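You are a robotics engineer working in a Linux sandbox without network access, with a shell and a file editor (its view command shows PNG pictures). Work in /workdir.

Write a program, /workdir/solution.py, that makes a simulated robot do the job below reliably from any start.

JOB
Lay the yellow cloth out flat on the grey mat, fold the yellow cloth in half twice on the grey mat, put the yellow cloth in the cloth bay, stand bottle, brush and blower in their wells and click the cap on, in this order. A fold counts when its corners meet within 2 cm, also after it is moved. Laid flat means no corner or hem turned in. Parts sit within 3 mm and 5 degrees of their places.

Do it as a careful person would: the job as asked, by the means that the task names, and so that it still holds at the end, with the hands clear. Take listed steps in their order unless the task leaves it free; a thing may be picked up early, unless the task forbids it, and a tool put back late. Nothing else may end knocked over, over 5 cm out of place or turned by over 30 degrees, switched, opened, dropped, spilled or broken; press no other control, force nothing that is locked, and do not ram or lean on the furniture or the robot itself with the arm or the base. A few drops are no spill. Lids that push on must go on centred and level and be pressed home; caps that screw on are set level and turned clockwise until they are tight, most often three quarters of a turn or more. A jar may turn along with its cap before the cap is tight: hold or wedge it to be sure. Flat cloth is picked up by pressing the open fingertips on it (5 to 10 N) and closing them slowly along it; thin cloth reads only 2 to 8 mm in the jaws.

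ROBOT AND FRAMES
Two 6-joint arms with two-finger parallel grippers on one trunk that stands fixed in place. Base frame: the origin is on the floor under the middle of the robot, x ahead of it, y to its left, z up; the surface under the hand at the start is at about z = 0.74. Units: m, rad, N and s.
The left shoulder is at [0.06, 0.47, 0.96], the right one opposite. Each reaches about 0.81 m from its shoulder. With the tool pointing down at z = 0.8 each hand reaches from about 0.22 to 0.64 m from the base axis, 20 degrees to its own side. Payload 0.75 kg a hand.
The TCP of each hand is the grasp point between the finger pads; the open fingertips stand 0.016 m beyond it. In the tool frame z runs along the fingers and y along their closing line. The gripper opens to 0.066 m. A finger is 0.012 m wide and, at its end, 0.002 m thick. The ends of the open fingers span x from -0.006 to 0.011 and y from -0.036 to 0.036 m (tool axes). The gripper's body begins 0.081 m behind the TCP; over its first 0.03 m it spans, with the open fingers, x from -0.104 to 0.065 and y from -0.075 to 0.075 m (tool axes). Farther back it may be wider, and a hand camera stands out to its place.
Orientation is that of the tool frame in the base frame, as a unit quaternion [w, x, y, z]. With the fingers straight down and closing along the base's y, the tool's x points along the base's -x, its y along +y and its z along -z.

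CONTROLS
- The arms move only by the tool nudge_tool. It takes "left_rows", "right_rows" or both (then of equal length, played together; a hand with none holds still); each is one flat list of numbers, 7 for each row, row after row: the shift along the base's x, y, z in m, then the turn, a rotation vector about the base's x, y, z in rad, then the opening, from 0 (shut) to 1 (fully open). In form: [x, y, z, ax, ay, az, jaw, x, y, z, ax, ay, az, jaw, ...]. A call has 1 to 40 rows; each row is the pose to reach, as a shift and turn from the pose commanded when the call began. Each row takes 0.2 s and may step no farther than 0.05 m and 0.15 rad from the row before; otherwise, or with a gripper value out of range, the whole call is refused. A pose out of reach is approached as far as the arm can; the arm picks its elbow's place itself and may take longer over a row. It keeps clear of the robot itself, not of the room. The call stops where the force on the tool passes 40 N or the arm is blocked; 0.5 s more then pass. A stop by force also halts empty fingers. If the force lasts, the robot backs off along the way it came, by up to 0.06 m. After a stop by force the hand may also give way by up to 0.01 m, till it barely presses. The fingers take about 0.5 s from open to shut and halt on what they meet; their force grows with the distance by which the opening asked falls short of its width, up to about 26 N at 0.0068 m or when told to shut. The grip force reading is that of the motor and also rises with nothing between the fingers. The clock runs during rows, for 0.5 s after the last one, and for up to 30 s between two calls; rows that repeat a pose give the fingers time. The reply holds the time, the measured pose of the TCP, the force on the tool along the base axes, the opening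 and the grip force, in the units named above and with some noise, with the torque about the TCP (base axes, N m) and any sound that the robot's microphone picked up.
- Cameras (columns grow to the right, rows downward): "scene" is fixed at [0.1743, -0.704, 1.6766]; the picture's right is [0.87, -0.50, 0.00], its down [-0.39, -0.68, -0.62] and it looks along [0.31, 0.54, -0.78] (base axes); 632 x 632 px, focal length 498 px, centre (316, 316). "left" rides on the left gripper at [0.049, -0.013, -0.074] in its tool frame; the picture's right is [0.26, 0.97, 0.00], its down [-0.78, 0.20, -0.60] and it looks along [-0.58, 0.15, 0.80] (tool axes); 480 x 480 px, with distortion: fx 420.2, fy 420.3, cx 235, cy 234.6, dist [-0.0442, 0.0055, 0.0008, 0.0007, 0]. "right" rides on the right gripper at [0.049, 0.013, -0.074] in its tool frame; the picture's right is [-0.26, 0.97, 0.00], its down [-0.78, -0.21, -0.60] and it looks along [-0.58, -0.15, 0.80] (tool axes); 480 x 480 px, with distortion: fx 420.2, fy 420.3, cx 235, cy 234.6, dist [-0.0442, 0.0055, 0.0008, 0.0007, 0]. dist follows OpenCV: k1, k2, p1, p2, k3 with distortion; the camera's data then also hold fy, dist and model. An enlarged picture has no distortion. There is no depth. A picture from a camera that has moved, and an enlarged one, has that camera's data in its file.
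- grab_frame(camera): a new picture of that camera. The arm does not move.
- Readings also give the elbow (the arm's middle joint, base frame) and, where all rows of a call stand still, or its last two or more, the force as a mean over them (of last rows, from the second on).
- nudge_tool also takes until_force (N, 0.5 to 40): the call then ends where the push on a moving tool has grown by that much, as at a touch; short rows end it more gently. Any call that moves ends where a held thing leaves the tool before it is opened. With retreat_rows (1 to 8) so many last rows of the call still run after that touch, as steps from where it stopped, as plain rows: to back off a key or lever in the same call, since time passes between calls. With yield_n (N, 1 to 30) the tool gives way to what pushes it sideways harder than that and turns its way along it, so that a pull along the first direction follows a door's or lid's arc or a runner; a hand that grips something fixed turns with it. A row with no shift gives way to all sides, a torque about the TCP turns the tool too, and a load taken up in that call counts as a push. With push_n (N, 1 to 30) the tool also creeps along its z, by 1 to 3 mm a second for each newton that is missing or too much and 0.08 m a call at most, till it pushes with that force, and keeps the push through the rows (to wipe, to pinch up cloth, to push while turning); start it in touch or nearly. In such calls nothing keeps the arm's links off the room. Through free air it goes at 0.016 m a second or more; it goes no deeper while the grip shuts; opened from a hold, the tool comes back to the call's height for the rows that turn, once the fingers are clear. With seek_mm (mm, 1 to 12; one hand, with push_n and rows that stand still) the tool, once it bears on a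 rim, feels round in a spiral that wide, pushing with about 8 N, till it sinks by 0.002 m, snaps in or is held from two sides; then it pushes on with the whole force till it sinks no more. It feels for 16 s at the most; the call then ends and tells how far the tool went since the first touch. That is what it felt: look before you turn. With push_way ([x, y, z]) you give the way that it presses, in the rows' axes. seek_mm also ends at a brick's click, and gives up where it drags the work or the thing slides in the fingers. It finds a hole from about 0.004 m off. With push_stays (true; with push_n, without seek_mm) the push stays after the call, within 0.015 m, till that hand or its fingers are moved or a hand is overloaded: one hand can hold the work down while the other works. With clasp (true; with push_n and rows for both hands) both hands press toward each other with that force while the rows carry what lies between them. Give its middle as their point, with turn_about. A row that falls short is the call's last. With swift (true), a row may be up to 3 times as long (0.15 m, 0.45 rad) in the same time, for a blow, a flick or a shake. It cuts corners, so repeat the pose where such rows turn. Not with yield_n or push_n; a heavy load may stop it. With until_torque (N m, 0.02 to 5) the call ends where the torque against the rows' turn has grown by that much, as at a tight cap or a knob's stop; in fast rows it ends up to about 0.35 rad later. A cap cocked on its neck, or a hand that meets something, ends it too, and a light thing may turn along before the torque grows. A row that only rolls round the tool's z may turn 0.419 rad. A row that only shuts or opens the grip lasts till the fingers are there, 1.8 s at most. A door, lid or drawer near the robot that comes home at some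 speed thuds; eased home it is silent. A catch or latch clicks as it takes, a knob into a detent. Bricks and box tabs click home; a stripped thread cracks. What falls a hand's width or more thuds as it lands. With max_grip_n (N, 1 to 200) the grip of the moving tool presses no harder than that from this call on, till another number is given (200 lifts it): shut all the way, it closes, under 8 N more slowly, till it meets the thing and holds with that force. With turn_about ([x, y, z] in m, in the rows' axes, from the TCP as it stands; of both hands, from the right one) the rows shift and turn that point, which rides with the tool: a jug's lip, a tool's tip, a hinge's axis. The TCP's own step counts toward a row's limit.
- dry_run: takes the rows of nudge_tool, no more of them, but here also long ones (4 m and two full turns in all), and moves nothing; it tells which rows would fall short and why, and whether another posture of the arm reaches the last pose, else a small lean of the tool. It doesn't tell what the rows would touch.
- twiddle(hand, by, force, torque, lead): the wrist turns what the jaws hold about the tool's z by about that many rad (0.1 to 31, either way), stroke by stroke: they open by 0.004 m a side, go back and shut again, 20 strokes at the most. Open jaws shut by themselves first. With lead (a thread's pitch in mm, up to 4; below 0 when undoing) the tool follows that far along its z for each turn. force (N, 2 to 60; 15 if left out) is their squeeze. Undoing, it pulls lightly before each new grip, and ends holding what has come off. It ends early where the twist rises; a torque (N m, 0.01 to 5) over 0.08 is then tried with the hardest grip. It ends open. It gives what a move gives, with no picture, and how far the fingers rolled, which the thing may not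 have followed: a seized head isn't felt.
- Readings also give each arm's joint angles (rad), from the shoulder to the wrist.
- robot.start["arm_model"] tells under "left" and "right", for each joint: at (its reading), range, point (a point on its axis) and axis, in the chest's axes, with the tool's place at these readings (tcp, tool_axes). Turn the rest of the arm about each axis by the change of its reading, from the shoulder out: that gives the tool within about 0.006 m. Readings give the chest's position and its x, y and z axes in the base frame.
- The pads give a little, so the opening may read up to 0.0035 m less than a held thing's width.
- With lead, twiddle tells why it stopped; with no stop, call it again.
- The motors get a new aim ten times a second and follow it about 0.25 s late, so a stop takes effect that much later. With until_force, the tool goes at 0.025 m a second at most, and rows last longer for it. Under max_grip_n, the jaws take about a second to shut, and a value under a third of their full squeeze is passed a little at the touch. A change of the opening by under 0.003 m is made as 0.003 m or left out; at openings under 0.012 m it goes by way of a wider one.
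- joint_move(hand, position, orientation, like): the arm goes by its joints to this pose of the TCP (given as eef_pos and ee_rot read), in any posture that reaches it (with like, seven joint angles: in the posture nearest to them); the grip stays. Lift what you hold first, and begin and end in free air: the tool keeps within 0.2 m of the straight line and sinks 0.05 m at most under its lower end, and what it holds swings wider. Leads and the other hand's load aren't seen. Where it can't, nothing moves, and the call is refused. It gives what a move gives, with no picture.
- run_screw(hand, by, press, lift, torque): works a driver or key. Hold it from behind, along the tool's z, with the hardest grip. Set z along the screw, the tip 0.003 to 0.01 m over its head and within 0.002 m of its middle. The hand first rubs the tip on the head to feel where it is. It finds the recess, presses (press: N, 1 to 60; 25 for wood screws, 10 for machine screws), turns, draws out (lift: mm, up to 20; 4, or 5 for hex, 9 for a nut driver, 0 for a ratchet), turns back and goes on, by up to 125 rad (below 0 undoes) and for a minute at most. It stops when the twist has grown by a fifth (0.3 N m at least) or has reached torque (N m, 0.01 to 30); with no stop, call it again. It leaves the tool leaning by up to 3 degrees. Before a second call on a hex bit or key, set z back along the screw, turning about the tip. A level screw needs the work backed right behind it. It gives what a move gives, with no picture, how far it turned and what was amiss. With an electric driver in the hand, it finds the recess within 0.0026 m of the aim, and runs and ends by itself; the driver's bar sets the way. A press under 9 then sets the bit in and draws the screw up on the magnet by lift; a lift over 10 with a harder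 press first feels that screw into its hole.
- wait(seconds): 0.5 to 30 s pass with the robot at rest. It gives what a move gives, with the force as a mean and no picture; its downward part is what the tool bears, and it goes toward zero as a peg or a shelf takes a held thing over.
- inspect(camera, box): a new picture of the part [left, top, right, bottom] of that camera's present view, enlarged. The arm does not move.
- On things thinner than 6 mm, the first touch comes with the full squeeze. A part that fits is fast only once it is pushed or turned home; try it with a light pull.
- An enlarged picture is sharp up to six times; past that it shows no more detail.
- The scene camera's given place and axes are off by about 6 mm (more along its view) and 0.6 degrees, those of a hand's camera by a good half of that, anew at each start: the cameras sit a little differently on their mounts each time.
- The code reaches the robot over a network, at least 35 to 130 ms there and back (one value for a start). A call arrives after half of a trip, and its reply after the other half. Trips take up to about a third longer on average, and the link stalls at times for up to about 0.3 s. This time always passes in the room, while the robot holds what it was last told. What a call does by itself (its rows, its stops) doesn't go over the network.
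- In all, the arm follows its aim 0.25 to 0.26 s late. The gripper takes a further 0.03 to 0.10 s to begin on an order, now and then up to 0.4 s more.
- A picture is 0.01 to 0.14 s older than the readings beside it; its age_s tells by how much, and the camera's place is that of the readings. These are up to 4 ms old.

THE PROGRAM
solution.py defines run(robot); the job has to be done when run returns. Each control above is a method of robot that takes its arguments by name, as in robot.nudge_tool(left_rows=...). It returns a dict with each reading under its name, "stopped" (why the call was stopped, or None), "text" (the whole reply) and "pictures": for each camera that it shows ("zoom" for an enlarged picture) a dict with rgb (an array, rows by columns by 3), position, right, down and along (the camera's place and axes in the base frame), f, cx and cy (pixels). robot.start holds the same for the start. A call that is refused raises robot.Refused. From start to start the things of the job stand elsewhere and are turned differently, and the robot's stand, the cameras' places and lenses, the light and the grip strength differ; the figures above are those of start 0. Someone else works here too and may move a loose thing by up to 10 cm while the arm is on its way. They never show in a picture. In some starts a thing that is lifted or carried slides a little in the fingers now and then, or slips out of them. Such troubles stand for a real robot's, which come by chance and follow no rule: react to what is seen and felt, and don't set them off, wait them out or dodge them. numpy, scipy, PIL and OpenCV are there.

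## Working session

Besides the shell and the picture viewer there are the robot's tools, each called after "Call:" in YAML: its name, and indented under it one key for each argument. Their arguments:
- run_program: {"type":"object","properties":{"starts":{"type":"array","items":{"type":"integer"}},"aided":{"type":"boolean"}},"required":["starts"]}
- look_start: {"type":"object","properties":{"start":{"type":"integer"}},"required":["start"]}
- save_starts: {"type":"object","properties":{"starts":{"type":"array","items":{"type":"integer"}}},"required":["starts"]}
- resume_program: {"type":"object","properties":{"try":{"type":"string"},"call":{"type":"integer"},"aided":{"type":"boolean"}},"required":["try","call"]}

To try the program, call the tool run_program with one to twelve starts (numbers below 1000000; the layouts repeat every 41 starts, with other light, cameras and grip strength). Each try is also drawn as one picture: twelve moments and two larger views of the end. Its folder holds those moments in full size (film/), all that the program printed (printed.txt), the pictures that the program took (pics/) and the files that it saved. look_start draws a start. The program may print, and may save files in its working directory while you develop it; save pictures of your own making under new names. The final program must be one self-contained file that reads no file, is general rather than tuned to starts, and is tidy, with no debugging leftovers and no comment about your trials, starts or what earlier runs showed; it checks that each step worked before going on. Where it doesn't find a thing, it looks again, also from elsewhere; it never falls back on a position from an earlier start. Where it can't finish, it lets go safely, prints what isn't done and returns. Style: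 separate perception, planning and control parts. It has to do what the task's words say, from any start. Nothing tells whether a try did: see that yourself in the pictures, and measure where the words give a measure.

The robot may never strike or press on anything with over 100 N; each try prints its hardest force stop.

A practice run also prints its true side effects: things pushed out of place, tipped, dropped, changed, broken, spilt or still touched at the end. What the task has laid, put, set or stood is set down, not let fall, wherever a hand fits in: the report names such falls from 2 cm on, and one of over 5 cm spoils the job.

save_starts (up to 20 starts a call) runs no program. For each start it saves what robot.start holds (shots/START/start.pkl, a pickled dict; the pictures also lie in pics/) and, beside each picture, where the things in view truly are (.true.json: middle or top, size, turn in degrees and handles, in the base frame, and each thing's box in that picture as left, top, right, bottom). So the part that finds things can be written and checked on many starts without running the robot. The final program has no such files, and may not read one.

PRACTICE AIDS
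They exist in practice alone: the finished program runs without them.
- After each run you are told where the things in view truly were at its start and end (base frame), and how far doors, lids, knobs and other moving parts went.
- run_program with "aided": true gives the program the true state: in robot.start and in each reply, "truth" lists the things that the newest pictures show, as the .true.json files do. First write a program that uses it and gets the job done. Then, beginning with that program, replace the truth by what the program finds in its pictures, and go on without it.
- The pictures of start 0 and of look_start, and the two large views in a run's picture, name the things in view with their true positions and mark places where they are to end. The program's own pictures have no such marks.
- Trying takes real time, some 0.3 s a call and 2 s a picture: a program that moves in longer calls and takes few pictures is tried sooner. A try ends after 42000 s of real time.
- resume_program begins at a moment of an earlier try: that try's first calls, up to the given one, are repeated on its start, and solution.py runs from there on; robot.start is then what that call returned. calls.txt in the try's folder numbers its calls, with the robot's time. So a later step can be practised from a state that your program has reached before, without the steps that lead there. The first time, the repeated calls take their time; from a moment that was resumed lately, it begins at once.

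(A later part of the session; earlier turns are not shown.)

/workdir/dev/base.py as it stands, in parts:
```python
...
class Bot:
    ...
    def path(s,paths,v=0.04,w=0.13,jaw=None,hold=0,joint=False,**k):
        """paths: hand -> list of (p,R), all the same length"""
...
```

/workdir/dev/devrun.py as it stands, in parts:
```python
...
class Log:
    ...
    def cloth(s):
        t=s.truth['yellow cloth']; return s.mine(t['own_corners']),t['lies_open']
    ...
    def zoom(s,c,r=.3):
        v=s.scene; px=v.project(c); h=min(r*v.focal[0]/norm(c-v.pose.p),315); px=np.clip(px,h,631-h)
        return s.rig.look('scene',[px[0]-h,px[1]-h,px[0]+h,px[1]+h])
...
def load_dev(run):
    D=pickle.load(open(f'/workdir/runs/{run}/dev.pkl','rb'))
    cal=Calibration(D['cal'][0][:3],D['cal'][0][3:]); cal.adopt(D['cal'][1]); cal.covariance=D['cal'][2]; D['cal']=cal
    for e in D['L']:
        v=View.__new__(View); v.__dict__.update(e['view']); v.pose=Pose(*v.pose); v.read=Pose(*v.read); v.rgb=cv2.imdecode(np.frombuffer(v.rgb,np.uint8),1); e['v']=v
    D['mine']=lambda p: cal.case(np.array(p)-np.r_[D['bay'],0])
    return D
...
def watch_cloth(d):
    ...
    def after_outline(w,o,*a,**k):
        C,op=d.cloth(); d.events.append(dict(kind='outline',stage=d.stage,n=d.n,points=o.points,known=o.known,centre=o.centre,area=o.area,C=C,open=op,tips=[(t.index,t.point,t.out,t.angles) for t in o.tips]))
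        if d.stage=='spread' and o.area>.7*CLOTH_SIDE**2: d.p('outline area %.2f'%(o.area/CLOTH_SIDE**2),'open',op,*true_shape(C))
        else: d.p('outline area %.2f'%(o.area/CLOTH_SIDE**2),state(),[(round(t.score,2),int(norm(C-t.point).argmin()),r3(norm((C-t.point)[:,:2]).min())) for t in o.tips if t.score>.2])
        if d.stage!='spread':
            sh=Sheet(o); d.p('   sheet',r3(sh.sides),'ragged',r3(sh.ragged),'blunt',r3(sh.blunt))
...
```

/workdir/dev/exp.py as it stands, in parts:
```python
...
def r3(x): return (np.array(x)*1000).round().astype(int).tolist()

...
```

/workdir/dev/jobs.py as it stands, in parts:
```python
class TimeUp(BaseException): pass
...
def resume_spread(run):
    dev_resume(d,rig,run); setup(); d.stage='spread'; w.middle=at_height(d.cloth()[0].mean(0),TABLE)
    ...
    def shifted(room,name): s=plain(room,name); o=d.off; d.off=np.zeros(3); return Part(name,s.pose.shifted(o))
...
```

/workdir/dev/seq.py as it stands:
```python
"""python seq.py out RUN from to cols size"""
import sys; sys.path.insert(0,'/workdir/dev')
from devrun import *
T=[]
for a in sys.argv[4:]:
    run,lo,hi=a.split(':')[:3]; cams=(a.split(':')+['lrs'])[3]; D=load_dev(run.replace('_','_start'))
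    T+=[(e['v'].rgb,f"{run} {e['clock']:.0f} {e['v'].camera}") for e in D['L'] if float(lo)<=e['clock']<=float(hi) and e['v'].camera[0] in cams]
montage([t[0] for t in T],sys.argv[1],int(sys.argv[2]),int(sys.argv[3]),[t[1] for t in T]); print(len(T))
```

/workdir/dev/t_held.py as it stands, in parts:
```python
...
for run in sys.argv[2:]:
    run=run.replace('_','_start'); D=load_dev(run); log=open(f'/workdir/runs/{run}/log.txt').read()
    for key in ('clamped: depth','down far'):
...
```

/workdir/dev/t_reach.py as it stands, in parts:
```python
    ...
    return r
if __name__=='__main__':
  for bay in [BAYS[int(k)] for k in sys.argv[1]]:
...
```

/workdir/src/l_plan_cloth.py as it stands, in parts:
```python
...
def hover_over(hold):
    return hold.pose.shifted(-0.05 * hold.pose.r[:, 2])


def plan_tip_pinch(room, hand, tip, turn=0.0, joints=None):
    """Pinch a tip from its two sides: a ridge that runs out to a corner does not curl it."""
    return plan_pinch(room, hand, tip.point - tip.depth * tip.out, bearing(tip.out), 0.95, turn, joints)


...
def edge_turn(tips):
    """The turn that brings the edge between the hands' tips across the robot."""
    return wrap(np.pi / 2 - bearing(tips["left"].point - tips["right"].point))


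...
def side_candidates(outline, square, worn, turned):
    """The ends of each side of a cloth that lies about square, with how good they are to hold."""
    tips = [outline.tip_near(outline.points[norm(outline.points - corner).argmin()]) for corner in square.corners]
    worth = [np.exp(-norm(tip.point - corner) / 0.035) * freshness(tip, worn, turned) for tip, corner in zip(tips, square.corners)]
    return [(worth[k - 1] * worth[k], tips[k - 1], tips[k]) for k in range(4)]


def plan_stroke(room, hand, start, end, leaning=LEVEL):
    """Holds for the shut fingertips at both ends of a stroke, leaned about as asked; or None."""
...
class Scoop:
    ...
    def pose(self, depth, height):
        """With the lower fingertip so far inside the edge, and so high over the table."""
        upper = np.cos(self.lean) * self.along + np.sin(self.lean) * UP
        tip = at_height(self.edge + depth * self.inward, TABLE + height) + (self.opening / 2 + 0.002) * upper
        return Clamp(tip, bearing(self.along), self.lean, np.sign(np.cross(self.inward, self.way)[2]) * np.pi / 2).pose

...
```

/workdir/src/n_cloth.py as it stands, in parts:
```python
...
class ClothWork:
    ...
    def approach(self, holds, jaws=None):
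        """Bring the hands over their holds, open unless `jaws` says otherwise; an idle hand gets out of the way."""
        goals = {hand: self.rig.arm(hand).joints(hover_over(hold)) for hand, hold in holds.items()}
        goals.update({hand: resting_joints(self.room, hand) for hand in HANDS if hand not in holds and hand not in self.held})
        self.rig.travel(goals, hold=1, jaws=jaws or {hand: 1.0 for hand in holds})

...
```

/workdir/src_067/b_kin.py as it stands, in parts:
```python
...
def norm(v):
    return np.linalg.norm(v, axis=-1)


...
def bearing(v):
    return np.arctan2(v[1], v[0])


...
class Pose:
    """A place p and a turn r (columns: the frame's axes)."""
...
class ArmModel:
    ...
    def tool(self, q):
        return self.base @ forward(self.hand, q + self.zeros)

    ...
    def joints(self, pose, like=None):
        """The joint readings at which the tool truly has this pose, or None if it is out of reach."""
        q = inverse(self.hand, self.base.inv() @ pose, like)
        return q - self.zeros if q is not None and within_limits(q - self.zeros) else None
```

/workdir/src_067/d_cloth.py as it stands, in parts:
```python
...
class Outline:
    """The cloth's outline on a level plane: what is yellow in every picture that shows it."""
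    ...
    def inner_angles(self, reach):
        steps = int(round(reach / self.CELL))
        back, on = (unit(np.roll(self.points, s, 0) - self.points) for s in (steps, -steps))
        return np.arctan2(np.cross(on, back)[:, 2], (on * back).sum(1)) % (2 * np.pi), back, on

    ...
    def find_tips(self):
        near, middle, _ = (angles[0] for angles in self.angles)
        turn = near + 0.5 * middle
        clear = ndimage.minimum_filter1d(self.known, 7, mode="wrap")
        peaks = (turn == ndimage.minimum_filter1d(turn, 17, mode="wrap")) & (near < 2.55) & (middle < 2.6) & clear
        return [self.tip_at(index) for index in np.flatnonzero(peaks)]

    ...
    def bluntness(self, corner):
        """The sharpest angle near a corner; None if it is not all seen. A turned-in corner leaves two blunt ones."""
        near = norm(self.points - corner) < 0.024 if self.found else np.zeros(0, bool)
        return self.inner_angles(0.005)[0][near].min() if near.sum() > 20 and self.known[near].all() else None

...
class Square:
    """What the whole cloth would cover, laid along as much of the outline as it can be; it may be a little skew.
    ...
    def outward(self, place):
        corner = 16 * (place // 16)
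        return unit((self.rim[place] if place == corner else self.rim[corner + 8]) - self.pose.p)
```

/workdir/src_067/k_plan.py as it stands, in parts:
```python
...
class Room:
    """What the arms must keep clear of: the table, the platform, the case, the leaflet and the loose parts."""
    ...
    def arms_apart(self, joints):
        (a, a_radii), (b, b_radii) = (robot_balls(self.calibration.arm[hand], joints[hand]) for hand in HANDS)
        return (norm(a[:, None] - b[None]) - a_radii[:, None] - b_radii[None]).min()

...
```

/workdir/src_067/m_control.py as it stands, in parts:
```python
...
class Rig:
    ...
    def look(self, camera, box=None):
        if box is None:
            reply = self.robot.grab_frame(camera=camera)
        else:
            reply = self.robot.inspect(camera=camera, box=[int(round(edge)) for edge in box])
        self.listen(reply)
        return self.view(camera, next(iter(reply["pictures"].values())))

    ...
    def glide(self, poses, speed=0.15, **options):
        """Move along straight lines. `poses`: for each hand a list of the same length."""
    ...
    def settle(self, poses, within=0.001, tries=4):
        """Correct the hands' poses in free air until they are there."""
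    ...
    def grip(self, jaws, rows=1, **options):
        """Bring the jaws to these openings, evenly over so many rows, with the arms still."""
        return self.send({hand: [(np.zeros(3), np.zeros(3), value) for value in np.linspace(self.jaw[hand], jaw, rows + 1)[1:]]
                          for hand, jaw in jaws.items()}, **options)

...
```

```bash
cd /workdir; cat > queue/48_a.py <<'E'
resume_spread('053_start48')
o=Outline.__new__(Outline); e=[e for e in load_dev('068_start48')['events'] if e['kind']=='outline'][0]; o.points,o.known,o.centre=e['points'],e['known'],e['centre']; q=Square(o)
def show(what): d.zoom(q.pose.p,.25); d.P(what,r3(d.cloth()[0]-TABLE*UP))
show('start')
for pair in ({'left':32,'right':0},{'left':48,'right':16}):
    S={h:plan_stroke(rig.room,h,q.rim[p]-.068*q.outward(p),q.rim[p]-.008*q.outward(p),.35*q.outward(p)) for h,p in pair.items()}
    shut={h:0. for h in S}
    w.approach({h:s[0] for h,s in S.items()},shut)
    rig.glide({h:[s[0].pose.shifted(.009*UP)] for h,s in S.items()},.08); rig.settle({h:s[0].pose.shifted(.009*UP) for h,s in S.items()},.002,2)
    d.P('down',{h:r3(rig.tip(h)[2]-TABLE) for h in S})
    rig.glide({h:[s[1].pose.shifted(.009*UP)] for h,s in S.items()},.05); d.P('over',{h:r3(rig.tip(h)[2]-TABLE) for h in S}); show('swept')
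    rig.glide({h:[s[1].pose] for h,s in S.items()},.04); rig.grip(shut,3,push_n=5.,push_way=[0,0,-1]); d.P('floor',{h:r3(rig.tip(h)[2]-TABLE) for h in S})
    rig.glide({h:[rig.tool(h).shifted(.015*UP),hover_over(s[1])] for h,s in S.items()},.1,jaws={h:1. for h in S})
    for h,p in pair.items():
        c=q.rim[p]; O=Outline([rig.look(h)],rig.calibration,detail=c); a=O.bluntness(c); d.P(h,p,'lack',r3(norm(O.points-c).min()),'angle',a and round(np.degrees(a)))
    show('after')
see()
E
```

```text
(no output)
```

Call:
resume_program:
  try: "053_start48"
  call: 163
  aided: true

```text
start 48: the program ran to its end; ended at 296 s after 44 calls; force stops 0; side effects: none; picture: runs/071_start48/film.png
truly, at the start (base frame, m): yellow cloth middle [0.58, 0.338, 0.759], its own corners [[0.463, 0.362, 0.747], [0.513, 0.298, 0.741], [0.648, 0.248, 0.742], [0.602, 0.437, 0.741]], 28% lying open; grey mat top [0.485, -0.02, 0.74], turned -90.0 degrees; cloth bay top [0.473, -0.37, 0.752], turned -90.0 degrees; screen cleaner bottle middle [0.307, -0.289, 0.799], turned -148.0 degrees; red vent brush middle [0.304, -0.39, 0.79], turned 98.0 degrees; black dust blower middle [0.328, -0.486, 0.798], turned -170.0 degrees; blue spray cap middle [0.329, -0.34, 0.762], turned -90.0 degrees; cleaning board middle [0.467, -0.37, 0.744], turned -90.0 degrees; blue cleaning case middle [0.502, -0.37, 0.762], turned -90.0 degrees
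truly, at the end (base frame, m): yellow cloth middle [0.444, -0.032, 0.742], its own corners [[0.591, -0.192, 0.742], [0.285, -0.183, 0.741], [0.294, 0.128, 0.746], [0.592, 0.102, 0.76]], 97% lying open; grey mat top [0.485, -0.02, 0.74], turned -90.0 degrees; cloth bay top [0.473, -0.37, 0.752], turned -90.0 degrees; screen cleaner bottle middle [0.329, -0.413, 0.799], turned -133.0 degrees; red vent brush middle [0.278, -0.345, 0.75], turned 15.0 degrees; black dust blower middle [0.328, -0.486, 0.798], turned -170.0 degrees; blue spray cap middle [0.329, -0.34, 0.762], turned -90.0 degrees
/workdir/queue/48_a.py 10:04:18
[252] start [[601, -188, 3], [285, -178, 1], [289, 136, 2], [583, 98, 19]]
[265] down {'left': 6, 'right': 6}
[267] over {'left': 14, 'right': 10}
[267] swept [[601, -188, 3], [285, -178, 1], [289, 136, 2], [599, 123, 9]]
[270] floor {'left': 4, 'right': 2}
[271] left 32 lack 21 angle 169
[271] right 0 lack 5 angle 106
[271] after [[601, -188, 3], [288, -179, 1], [289, 136, 2], [591, 110, 20]]
[282] down {'left': 10, 'right': 9}
[284] over {'left': 9, 'right': 9}
[284] swept [[601, -188, 3], [288, -179, 1], [289, 136, 2], [591, 110, 20]]
[286] floor {'left': 3, 'right': 3}
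[288] left 48 lack 6 angle 98
[288] right 16 lack 9 angle 97
[288] after [[594, -184, 2], [288, -179, 1], [293, 132, 6], [591, 110, 20]]
[294] lack [5, 11, 4, 7] z,T [(1, 2), (2, 8), (20, 22), (6, 4)] curls [] 0.97 skew -0.7
real 252
```

```bash
cd /workdir; cat > queue/48_a.py <<'E'
resume_spread('053_start48')
o=Outline.__new__(Outline); e=[e for e in load_dev('068_start48')['events'] if e['kind']=='outline'][0]; o.points,o.known,o.centre=e['points'],e['known'],e['centre']; q=Square(o)
h='left'; out=q.outward(32); c0=q.rim[32].copy(); R=np.array([out,np.cross(UP,out),UP]).T
def show(what): d.zoom(c0,.06); rig.look(h); d.P(what,'tip',r3((rig.tip(h)-c0)@R),rig.opening[h],'corner',r3((d.cloth()[0][3]-c0)@R))
gap=.032
first,last=plan_stroke(rig.room,h,c0-(.066+gap/2)*out,c0-(.011+gap/2)*out); d.P('lean',r3(last.lean))
for k,shut in enumerate((.007,.013)):
    if k==0: w.approach({h:first},{h:gap/JAW_SPAN})
    else: rig.glide({h:[hover_over(first)]},.1,jaws={h:gap/JAW_SPAN})
    rig.glide({h:[first.pose.shifted(.011*UP)]},.08); rig.settle({h:first.pose.shifted(.011*UP)},.002,2)
    rig.glide({h:[last.pose.shifted(.011*UP)]},.05); rig.glide({h:[last.pose]},.04); rig.grip({h:gap/JAW_SPAN},3,push_n=6.,push_way=[0,0,-1]); show('pressed')
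    rig.grip({h:(gap-shut)/JAW_SPAN},3); show('arched')
    rig.glide({h:[rig.tool(h).shifted(.03*UP)]},.08); show('up')
E
```

```text
(no output)
```

Call:
resume_program:
  try: "053_start48"
  call: 163
  aided: true

```text
start 48: the program ran to its end; ended at 281 s after 31 calls; force stops 0; side effects: none; picture: runs/072_start48/film.png
truly, at the start (base frame, m): yellow cloth middle [0.58, 0.338, 0.759], its own corners [[0.463, 0.362, 0.747], [0.513, 0.298, 0.741], [0.648, 0.248, 0.742], [0.602, 0.437, 0.741]], 28% lying open; grey mat top [0.485, -0.02, 0.74], turned -90.0 degrees; cloth bay top [0.473, -0.37, 0.752], turned -90.0 degrees; screen cleaner bottle middle [0.307, -0.289, 0.799], turned -148.0 degrees; red vent brush middle [0.304, -0.39, 0.79], turned 98.0 degrees; black dust blower middle [0.328, -0.486, 0.798], turned -170.0 degrees; blue spray cap middle [0.329, -0.34, 0.762], turned -90.0 degrees; cleaning board middle [0.467, -0.37, 0.744], turned -90.0 degrees; blue cleaning case middle [0.502, -0.37, 0.762], turned -90.0 degrees
truly, at the end (base frame, m): yellow cloth middle [0.451, -0.029, 0.742], its own corners [[0.599, -0.198, 0.743], [0.284, -0.174, 0.741], [0.303, 0.139, 0.743], [0.599, 0.109, 0.752]], 99% lying open; grey mat top [0.485, -0.02, 0.74], turned -90.0 degrees; cloth bay top [0.473, -0.37, 0.752], turned -90.0 degrees; screen cleaner bottle middle [0.329, -0.413, 0.799], turned -133.0 degrees; red vent brush middle [0.278, -0.345, 0.75], turned 15.0 degrees; black dust blower middle [0.328, -0.486, 0.798], turned -170.0 degrees; blue spray cap middle [0.329, -0.34, 0.762], turned -90.0 degrees; leaflet middle [0.823, 0.0, 0.873], turned -98.0 degrees; cleaning board middle [0.467, -0.37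, 0.744], turned -90.0 degrees; blue cleaning case middle [0.502, -0.37, 0.762], turned -90.0 degrees; white lead plug middle [0.596, -0.543, 0.752], turned 0.0 degrees; grey lead plug middle [0.584, -0.603, 0.752], turned -2.0 degrees; blue lead plug middle [0.554, -0.658, 0.752], turned -4.0 degrees
/workdir/queue/48_a.py 10:10:17
[252] lean [277, -160, 0]
[265] pressed tip [-25, -6, 5] 0.0319 corner [-7, -5, 1]
[266] arched tip [-26, -7, 5] 0.0247 corner [-12, -4, 1]
[268] up tip [-28, -2, 25] 0.0251 corner [-11, -3, 13]
[277] pressed tip [-25, -3, 5] 0.0319 corner [-8, -6, 3]
[279] arched tip [-25, -4, 4] 0.0186 corner [-12, -7, 2]
[280] up tip [-28, 0, 25] 0.0186 corner [-8, -3, 12]
real 162
```

```bash
cd /workdir/dev; python seq.py /tmp/a.png 4 360 072_48:260:400:sl
```

```text
12
```

View /tmp/a.png

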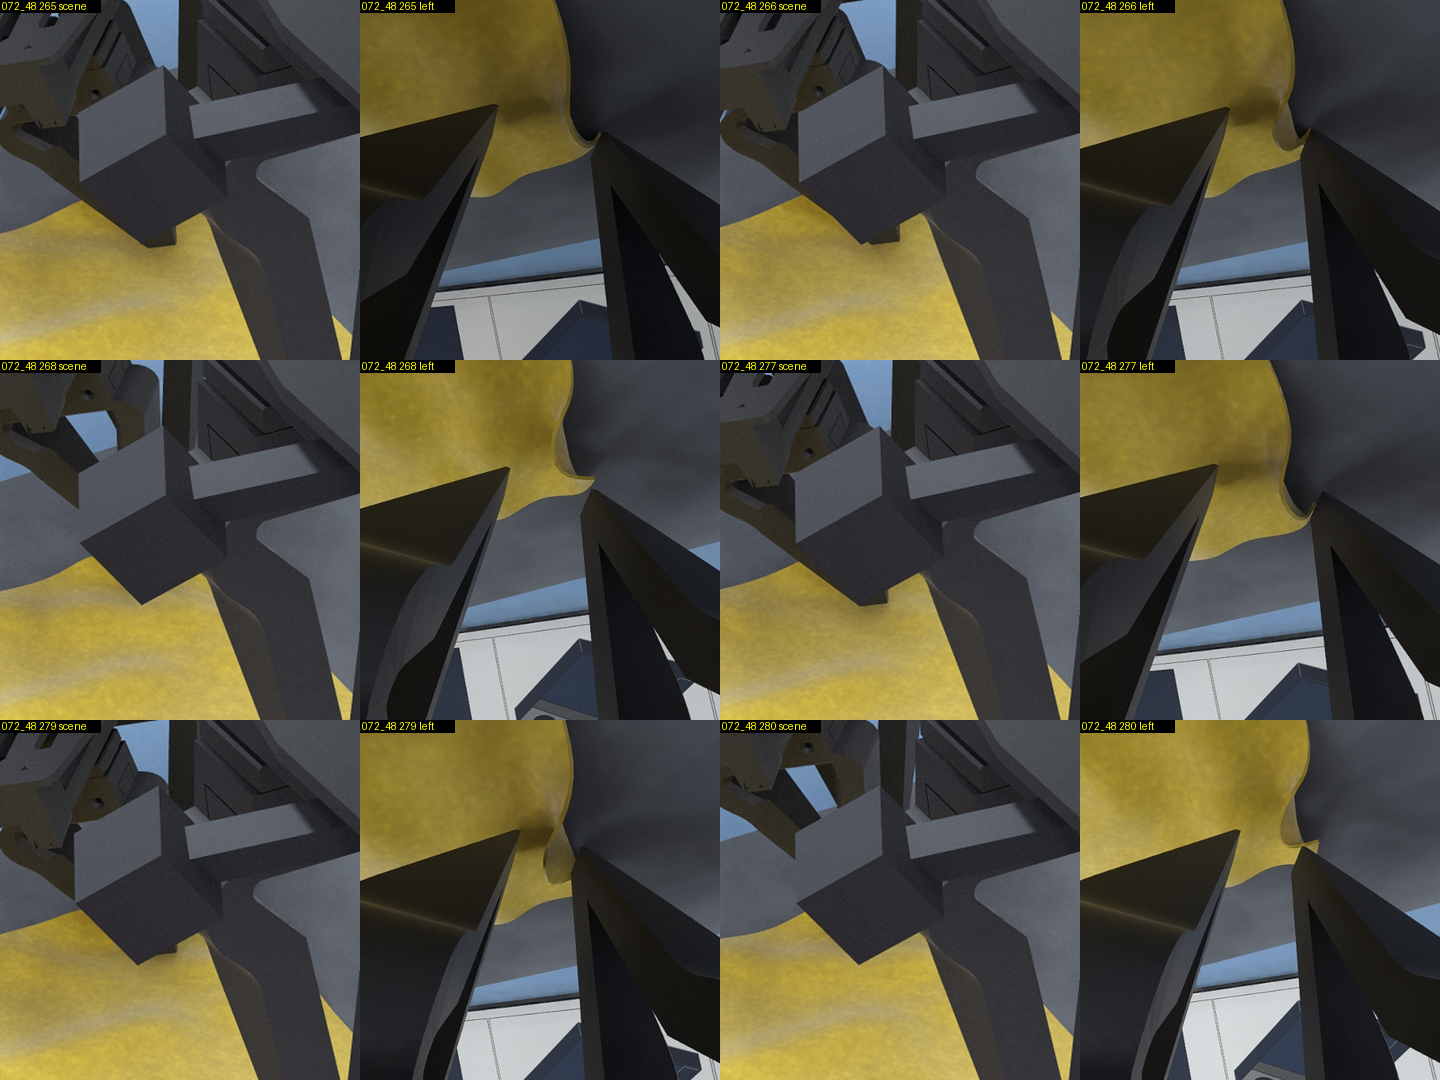

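```bash
cd /workdir/dev; cat > t_pair.py <<'E'
import sys; sys.path.insert(0,'/workdir/dev')
from devrun import *
def outline_of(e):
    o=Outline.__new__(Outline); o.points,o.known,o.centre,o.area=e['points'],e['known'],e['centre'],e['area']; o.angles=[o.inner_angles(r) for r in (.012,.03,.07)]; o.tips=o.find_tips(); return o
if __name__=='__main__':
  for a in sys.argv[1:]:
    run,t=a.split(':'); run=run.replace('_','_start'); D=load_dev(run); room=Room(D['cal']); room.leaflet=Pose(*D['leaflet']); room.leaflet_half=LEAFLET_HALF+.02
    ns=[(int(l[1:].split()[0]),int(l.split()[1][:-1])) for l in open(f'/workdir/runs/{run}/log.txt') if 'outline area' in l]; n=min(ns,key=lambda x:abs(x[1]-int(t)))[0]
    e=[e for e in D['events'] if e['kind']=='outline' and e['n']==n][0]; o=outline_of(e); q=Square(o)
    print(a,'lack',r3(q.lack[::16]),'at',r3(q.pose.p[:2]),'yaw %.0f'%np.degrees(bearing(q.pose.r[:,0])),'leaflet',r3(room.leaflet.p[0]))
    for (w,p1,p2),name in zip(side_candidates(o,q,[],False),('near','right','far','left')):
        res=[]
        for tips in ({'left':p1,'right':p2},{'left':p2,'right':p1}):
            turn=edge_turn(tips)
            if abs(turn)<2:
                P=[plan_tip_pinch(room,h,t,turn) for h,t in tips.items()]
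                res.append(('%.1f'%turn,[p and round(p[1],1) for p in P],None not in P and r3(room.arms_apart({h:room.calibration.arm[h].joints(p[0].pose) for h,p in zip(tips,P)}))))
        print('   ',name,'%.2f'%w,res)
E
grep -n "ARM_GAP =" ../src/*.py; python t_pair.py 067_162:280 067_162:439 067_157:246 067_144:124 067_144:190 053_58:292 067_155:384
```

```text
../src/k_plan.py:4:ARM_GAP = 0.03
067_162:280 lack [19, 3, 2, 2] at [388, -146] yaw -1 leaflet 697
    near 0.45 [('-0.1', [np.float64(0.3), np.float64(0.1)], 67)]
    right 0.40 [('-1.5', [None, np.float64(0.3)], False), ('1.6', [None, np.float64(0.3)], False)]
    far 0.76 [('0.0', [None, np.float64(0.3)], False)]
    left 0.85 [('1.6', [None, np.float64(0.5)], False), ('-1.5', [np.float64(0.4), np.float64(0.7)], 76)]
067_162:439 lack [16, 4, 17, 2] at [429, -141] yaw -0 leaflet 697
    near 0.56 [('-0.0', [np.float64(0.1), np.float64(0.0)], 95)]
    right 0.52 [('-1.5', [None, np.float64(0.3)], False), ('1.6', [None, np.float64(0.2)], False)]
    far 0.50 [('0.0', [None, np.float64(0.3)], False)]
    left 0.53 [('1.7', [None, np.float64(0.3)], False), ('-1.5', [np.float64(0.2), np.float64(0.9)], 46)]
067_157:246 lack [10, 12, 20, 2] at [397, -65] yaw -1 leaflet 706
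    near 0.69 [('-0.0', [np.float64(0.1), np.float64(0.0)], 94)]
    right 0.53 [('-1.6', [None, np.float64(0.3)], False), ('1.6', [None, np.float64(0.2)], False)]
    far 0.40 [('-0.0', [np.float64(1.9), np.float64(0.3)], 124)]
    left 0.53 [('1.6', [np.float64(2.0), np.float64(0.4)], 122), ('-1.5', [np.float64(0.2), None], False)]
067_144:124 lack [53, 52, 1, 4] at [497, -94] yaw 6 leaflet 677
    near 0.19 [('-0.1', [np.float64(0.1), np.float64(0.0)], 44)]
    right 0.05 [('-1.7', [None, np.float64(2.2)], False), ('1.5', [None, np.float64(0.2)], False)]
    far 0.14 [('-0.1', [None, np.float64(2.0)], False)]
    left 0.59 [('1.5', [None, np.float64(0.3)], False), ('-1.7', [np.float64(0.2), None], False)]
067_144:190 lack [55, 57, 13, 4] at [467, -97] yaw 8 leaflet 677
    near 0.17 [('-0.1', [np.float64(0.1), np.float64(0.0)], 42)]
    right 0.04 [('-1.7', [None, np.float64(1.9)], False), ('1.4', [None, np.float64(0.2)], False)]
    far 0.12 [('-0.2', [np.float64(2.4), np.float64(1.4)], 127)]
    left 0.60 [('1.4', [np.float64(2.4), np.float64(0.3)], 120), ('-1.7', [np.float64(0.2), None], False)]
053_58:292 lack [20, 7, 3, 1] at [421, -152] yaw -1 leaflet 731
    near 0.50 [('-0.1', [np.float64(0.1), np.float64(0.1)], 84)]
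    right 0.42 [('-1.5', [None, np.float64(0.3)], False), ('1.6', [None, np.float64(0.3)], False)]
    far 0.76 [('0.0', [None, np.float64(0.3)], False)]
    left 0.89 [('1.6', [None, np.float64(0.3)], False), ('-1.5', [np.float64(0.2), np.float64(0.8)], 75)]
067_155:384 lack [2, 5, 0, 4] at [396, -66] yaw -1 leaflet 691
    near 0.84 [('0.0', [np.float64(0.1), np.float64(0.1)], 89)]
    right 0.79 [('-1.6', [None, np.float64(0.3)], False), ('1.6', [None, np.float64(0.3)], False)]
    far 0.83 [('0.0', [np.float64(1.9), np.float64(0.3)], 133)]
    left 0.88 [('1.6', [np.float64(2.2), np.float64(0.4)], 32), ('-1.6', [np.float64(0.2), None], False)]
```

```bash
cd /workdir; sed -n 268,300p src/n_cloth.py; cat src/a_head.py | sed -n 1,57p
```

```text
                self.release(0.6)
                return
        self.turned = not self.turned
        way = -out if self.turned else out
        for end, travel in lay_places(self.room, way):
            ends = self.corner_holds(end, out, span - 0.006, 0.016 if self.turned else 0.006)
            if can_hold(self.room, ends):
                break
        self.lay(ends, way, 0.275 if self.turned else 0.285, travel, 0.3 * (way[0] < 0), 1.25, 0.15)
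        self.worn = [end.tip + 0.01 * unit(way - SIDE[hand] * LEFTWARD) for hand, end in ends.items()]
        self.release(0.5)
        self.middle = at_height(end - 0.14 * way, TABLE)

    def stroke(self, strokes):
        """Press the shut fingertips down and slide them along."""
        rig = self.rig
        firsts, shut = {hand: first for hand, (first, _) in strokes.items()}, {hand: 0.0 for hand in strokes}
        self.approach(firsts, shut)
        self.touch(firsts, shut, 5.0)
        for _ in range(3):
            rig.glide({hand: [last.at(at_height(last.tip, rig.tip(hand)[2])).pose] for hand, (_, last) in strokes.items()},
                      0.05, push_n=5.0, push_way=[0, 0, -1])
            if all(norm((rig.tip(hand) - last.tip)[:2]) < 0.002 for hand, (_, last) in strokes.items()):
                break
        rig.glide({hand: [rig.tool(hand).shifted(0.015 * UP), hover_over(last)] for hand, (_, last) in strokes.items()}, 0.1)

    def sweep(self, square, place, skim=0.005, press=0, pinned=True):
        """Push a corner that is turned in on top back out, with the shut fingertips skimming over the cloth."""
        rig, (hand, stroke, pin) = self.rig, plan_sweep(self.room, square, place)
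        firsts = {hand: stroke[0], **(pin if pinned else {})}
        shut = {name: 0.0 for name in firsts}
        self.approach(firsts, shut)
        self.touch(firsts, shut, 5.0)
"""Pack the screen cleaning kit: spread and fold the cloth, stow it, stand the parts, click the cap on.

The file has five parts: the known shapes, kinematics, perception, planning, and control with the job itself.
All poses are true poses in a frame whose table top is z = TABLE; the arms' readings are mapped into it by a
calibration that the program makes from its own pictures.
"""
from copy import copy
from itertools import islice, permutations, product, tee

import cv2
import numpy as np
from scipy import ndimage
from scipy.optimize import least_squares
from scipy.spatial.transform import Rotation

HANDS = ("left", "right")
UP = np.array([0.0, 0.0, 1.0])

# ======================================================================================================
# Known shapes (m)
# ======================================================================================================
TABLE = 0.74
BOARD_TOP = 0.748
BAY_FLOOR = 0.752
CASE_TOP = 0.776
MAT_HALF = 0.2
CLOTH_SIDE = 0.315
STRIP_WIDTH = 0.153  # of the cloth folded once
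LEAFLET_HALF, LEAFLET_LEAN, LEAFLET_TOP = 0.21, 0.35, TABLE + 0.27
PLATFORM_FRONT, PLATFORM_TOP = 0.21, 0.835  # the robot's own platform
# In the case's frame the origin is the middle of the cloth bay and x points to the wells.
BOARD_BOX = (-0.176, 0.164, -0.13, 0.13)
CASE_BOX = (-0.102, 0.160, -0.103, 0.103)
BAY_HALF = 0.099
BLOCK_BOX = (0.099, 0.157, -0.1, 0.1)
WELLS = {"bottle": (0.128, 0.062, 0.0168), "brush": (0.128, 0.004, 0.0103), "blower": (0.128, -0.058, 0.0208)}
# The parts are solids of revolution. Rings from the foot up: height, radius, and the colour from there to the next ring.
PROFILES = {
    "bottle": [(0, 0.0148, "white"), (0.0015, 0.016, "white"), (0.03, 0.016, "teal"), (0.0665, 0.016, "white"),
               (0.073, 0.016, "white"), (0.0792, 0.0128, "white"), (0.0793, 0.0092, "white"), (0.0913, 0.0092, "white"),
               (0.0914, 0.006, "white"), (0.098, 0.006, "white"), (0.1025, 0.003, None)],
    "brush": [(0, 0.0084, "red"), (0.0012, 0.0095, "red"), (0.0474, 0.0095, "steel"), (0.0576, 0.0089, "bristle"),
              (0.0785, 0.0118, "bristle"), (0.084, 0.008, None)],
    "blower": [(0, 0.018, "black"), (0.0025, 0.02, "black"), (0.044, 0.02, "black"), (0.056, 0.017, "black"),
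               (0.066, 0.0067, "orange"), (0.076, 0.0043, "orange"), (0.1, 0.002, None)],
    "cap": [(0, 0.012, "teal"), (0.028, 0.012, None)]}
CAP_SEAT = 0.0792  # the height of the cap's rim on the bottle

JAW_SPAN = 0.066
TIP = np.array([0.004, 0.0, 0.016])  # middle of the fingertips in the tool frame
# Outline of the open +y finger as its camera sees it: inner edge, tip, outer edge.
FINGER = np.array([[-0.0211, 0.0379, -0.0455], [-0.0002, 0.0323, 0.0143], [0.0094, 0.0323, 0.0143],
                   [0.0094, 0.0347, 0.0143], [0.0186, 0.0533, -0.0305]])


class Failed(Exception):
    """A step could not be done."""
```

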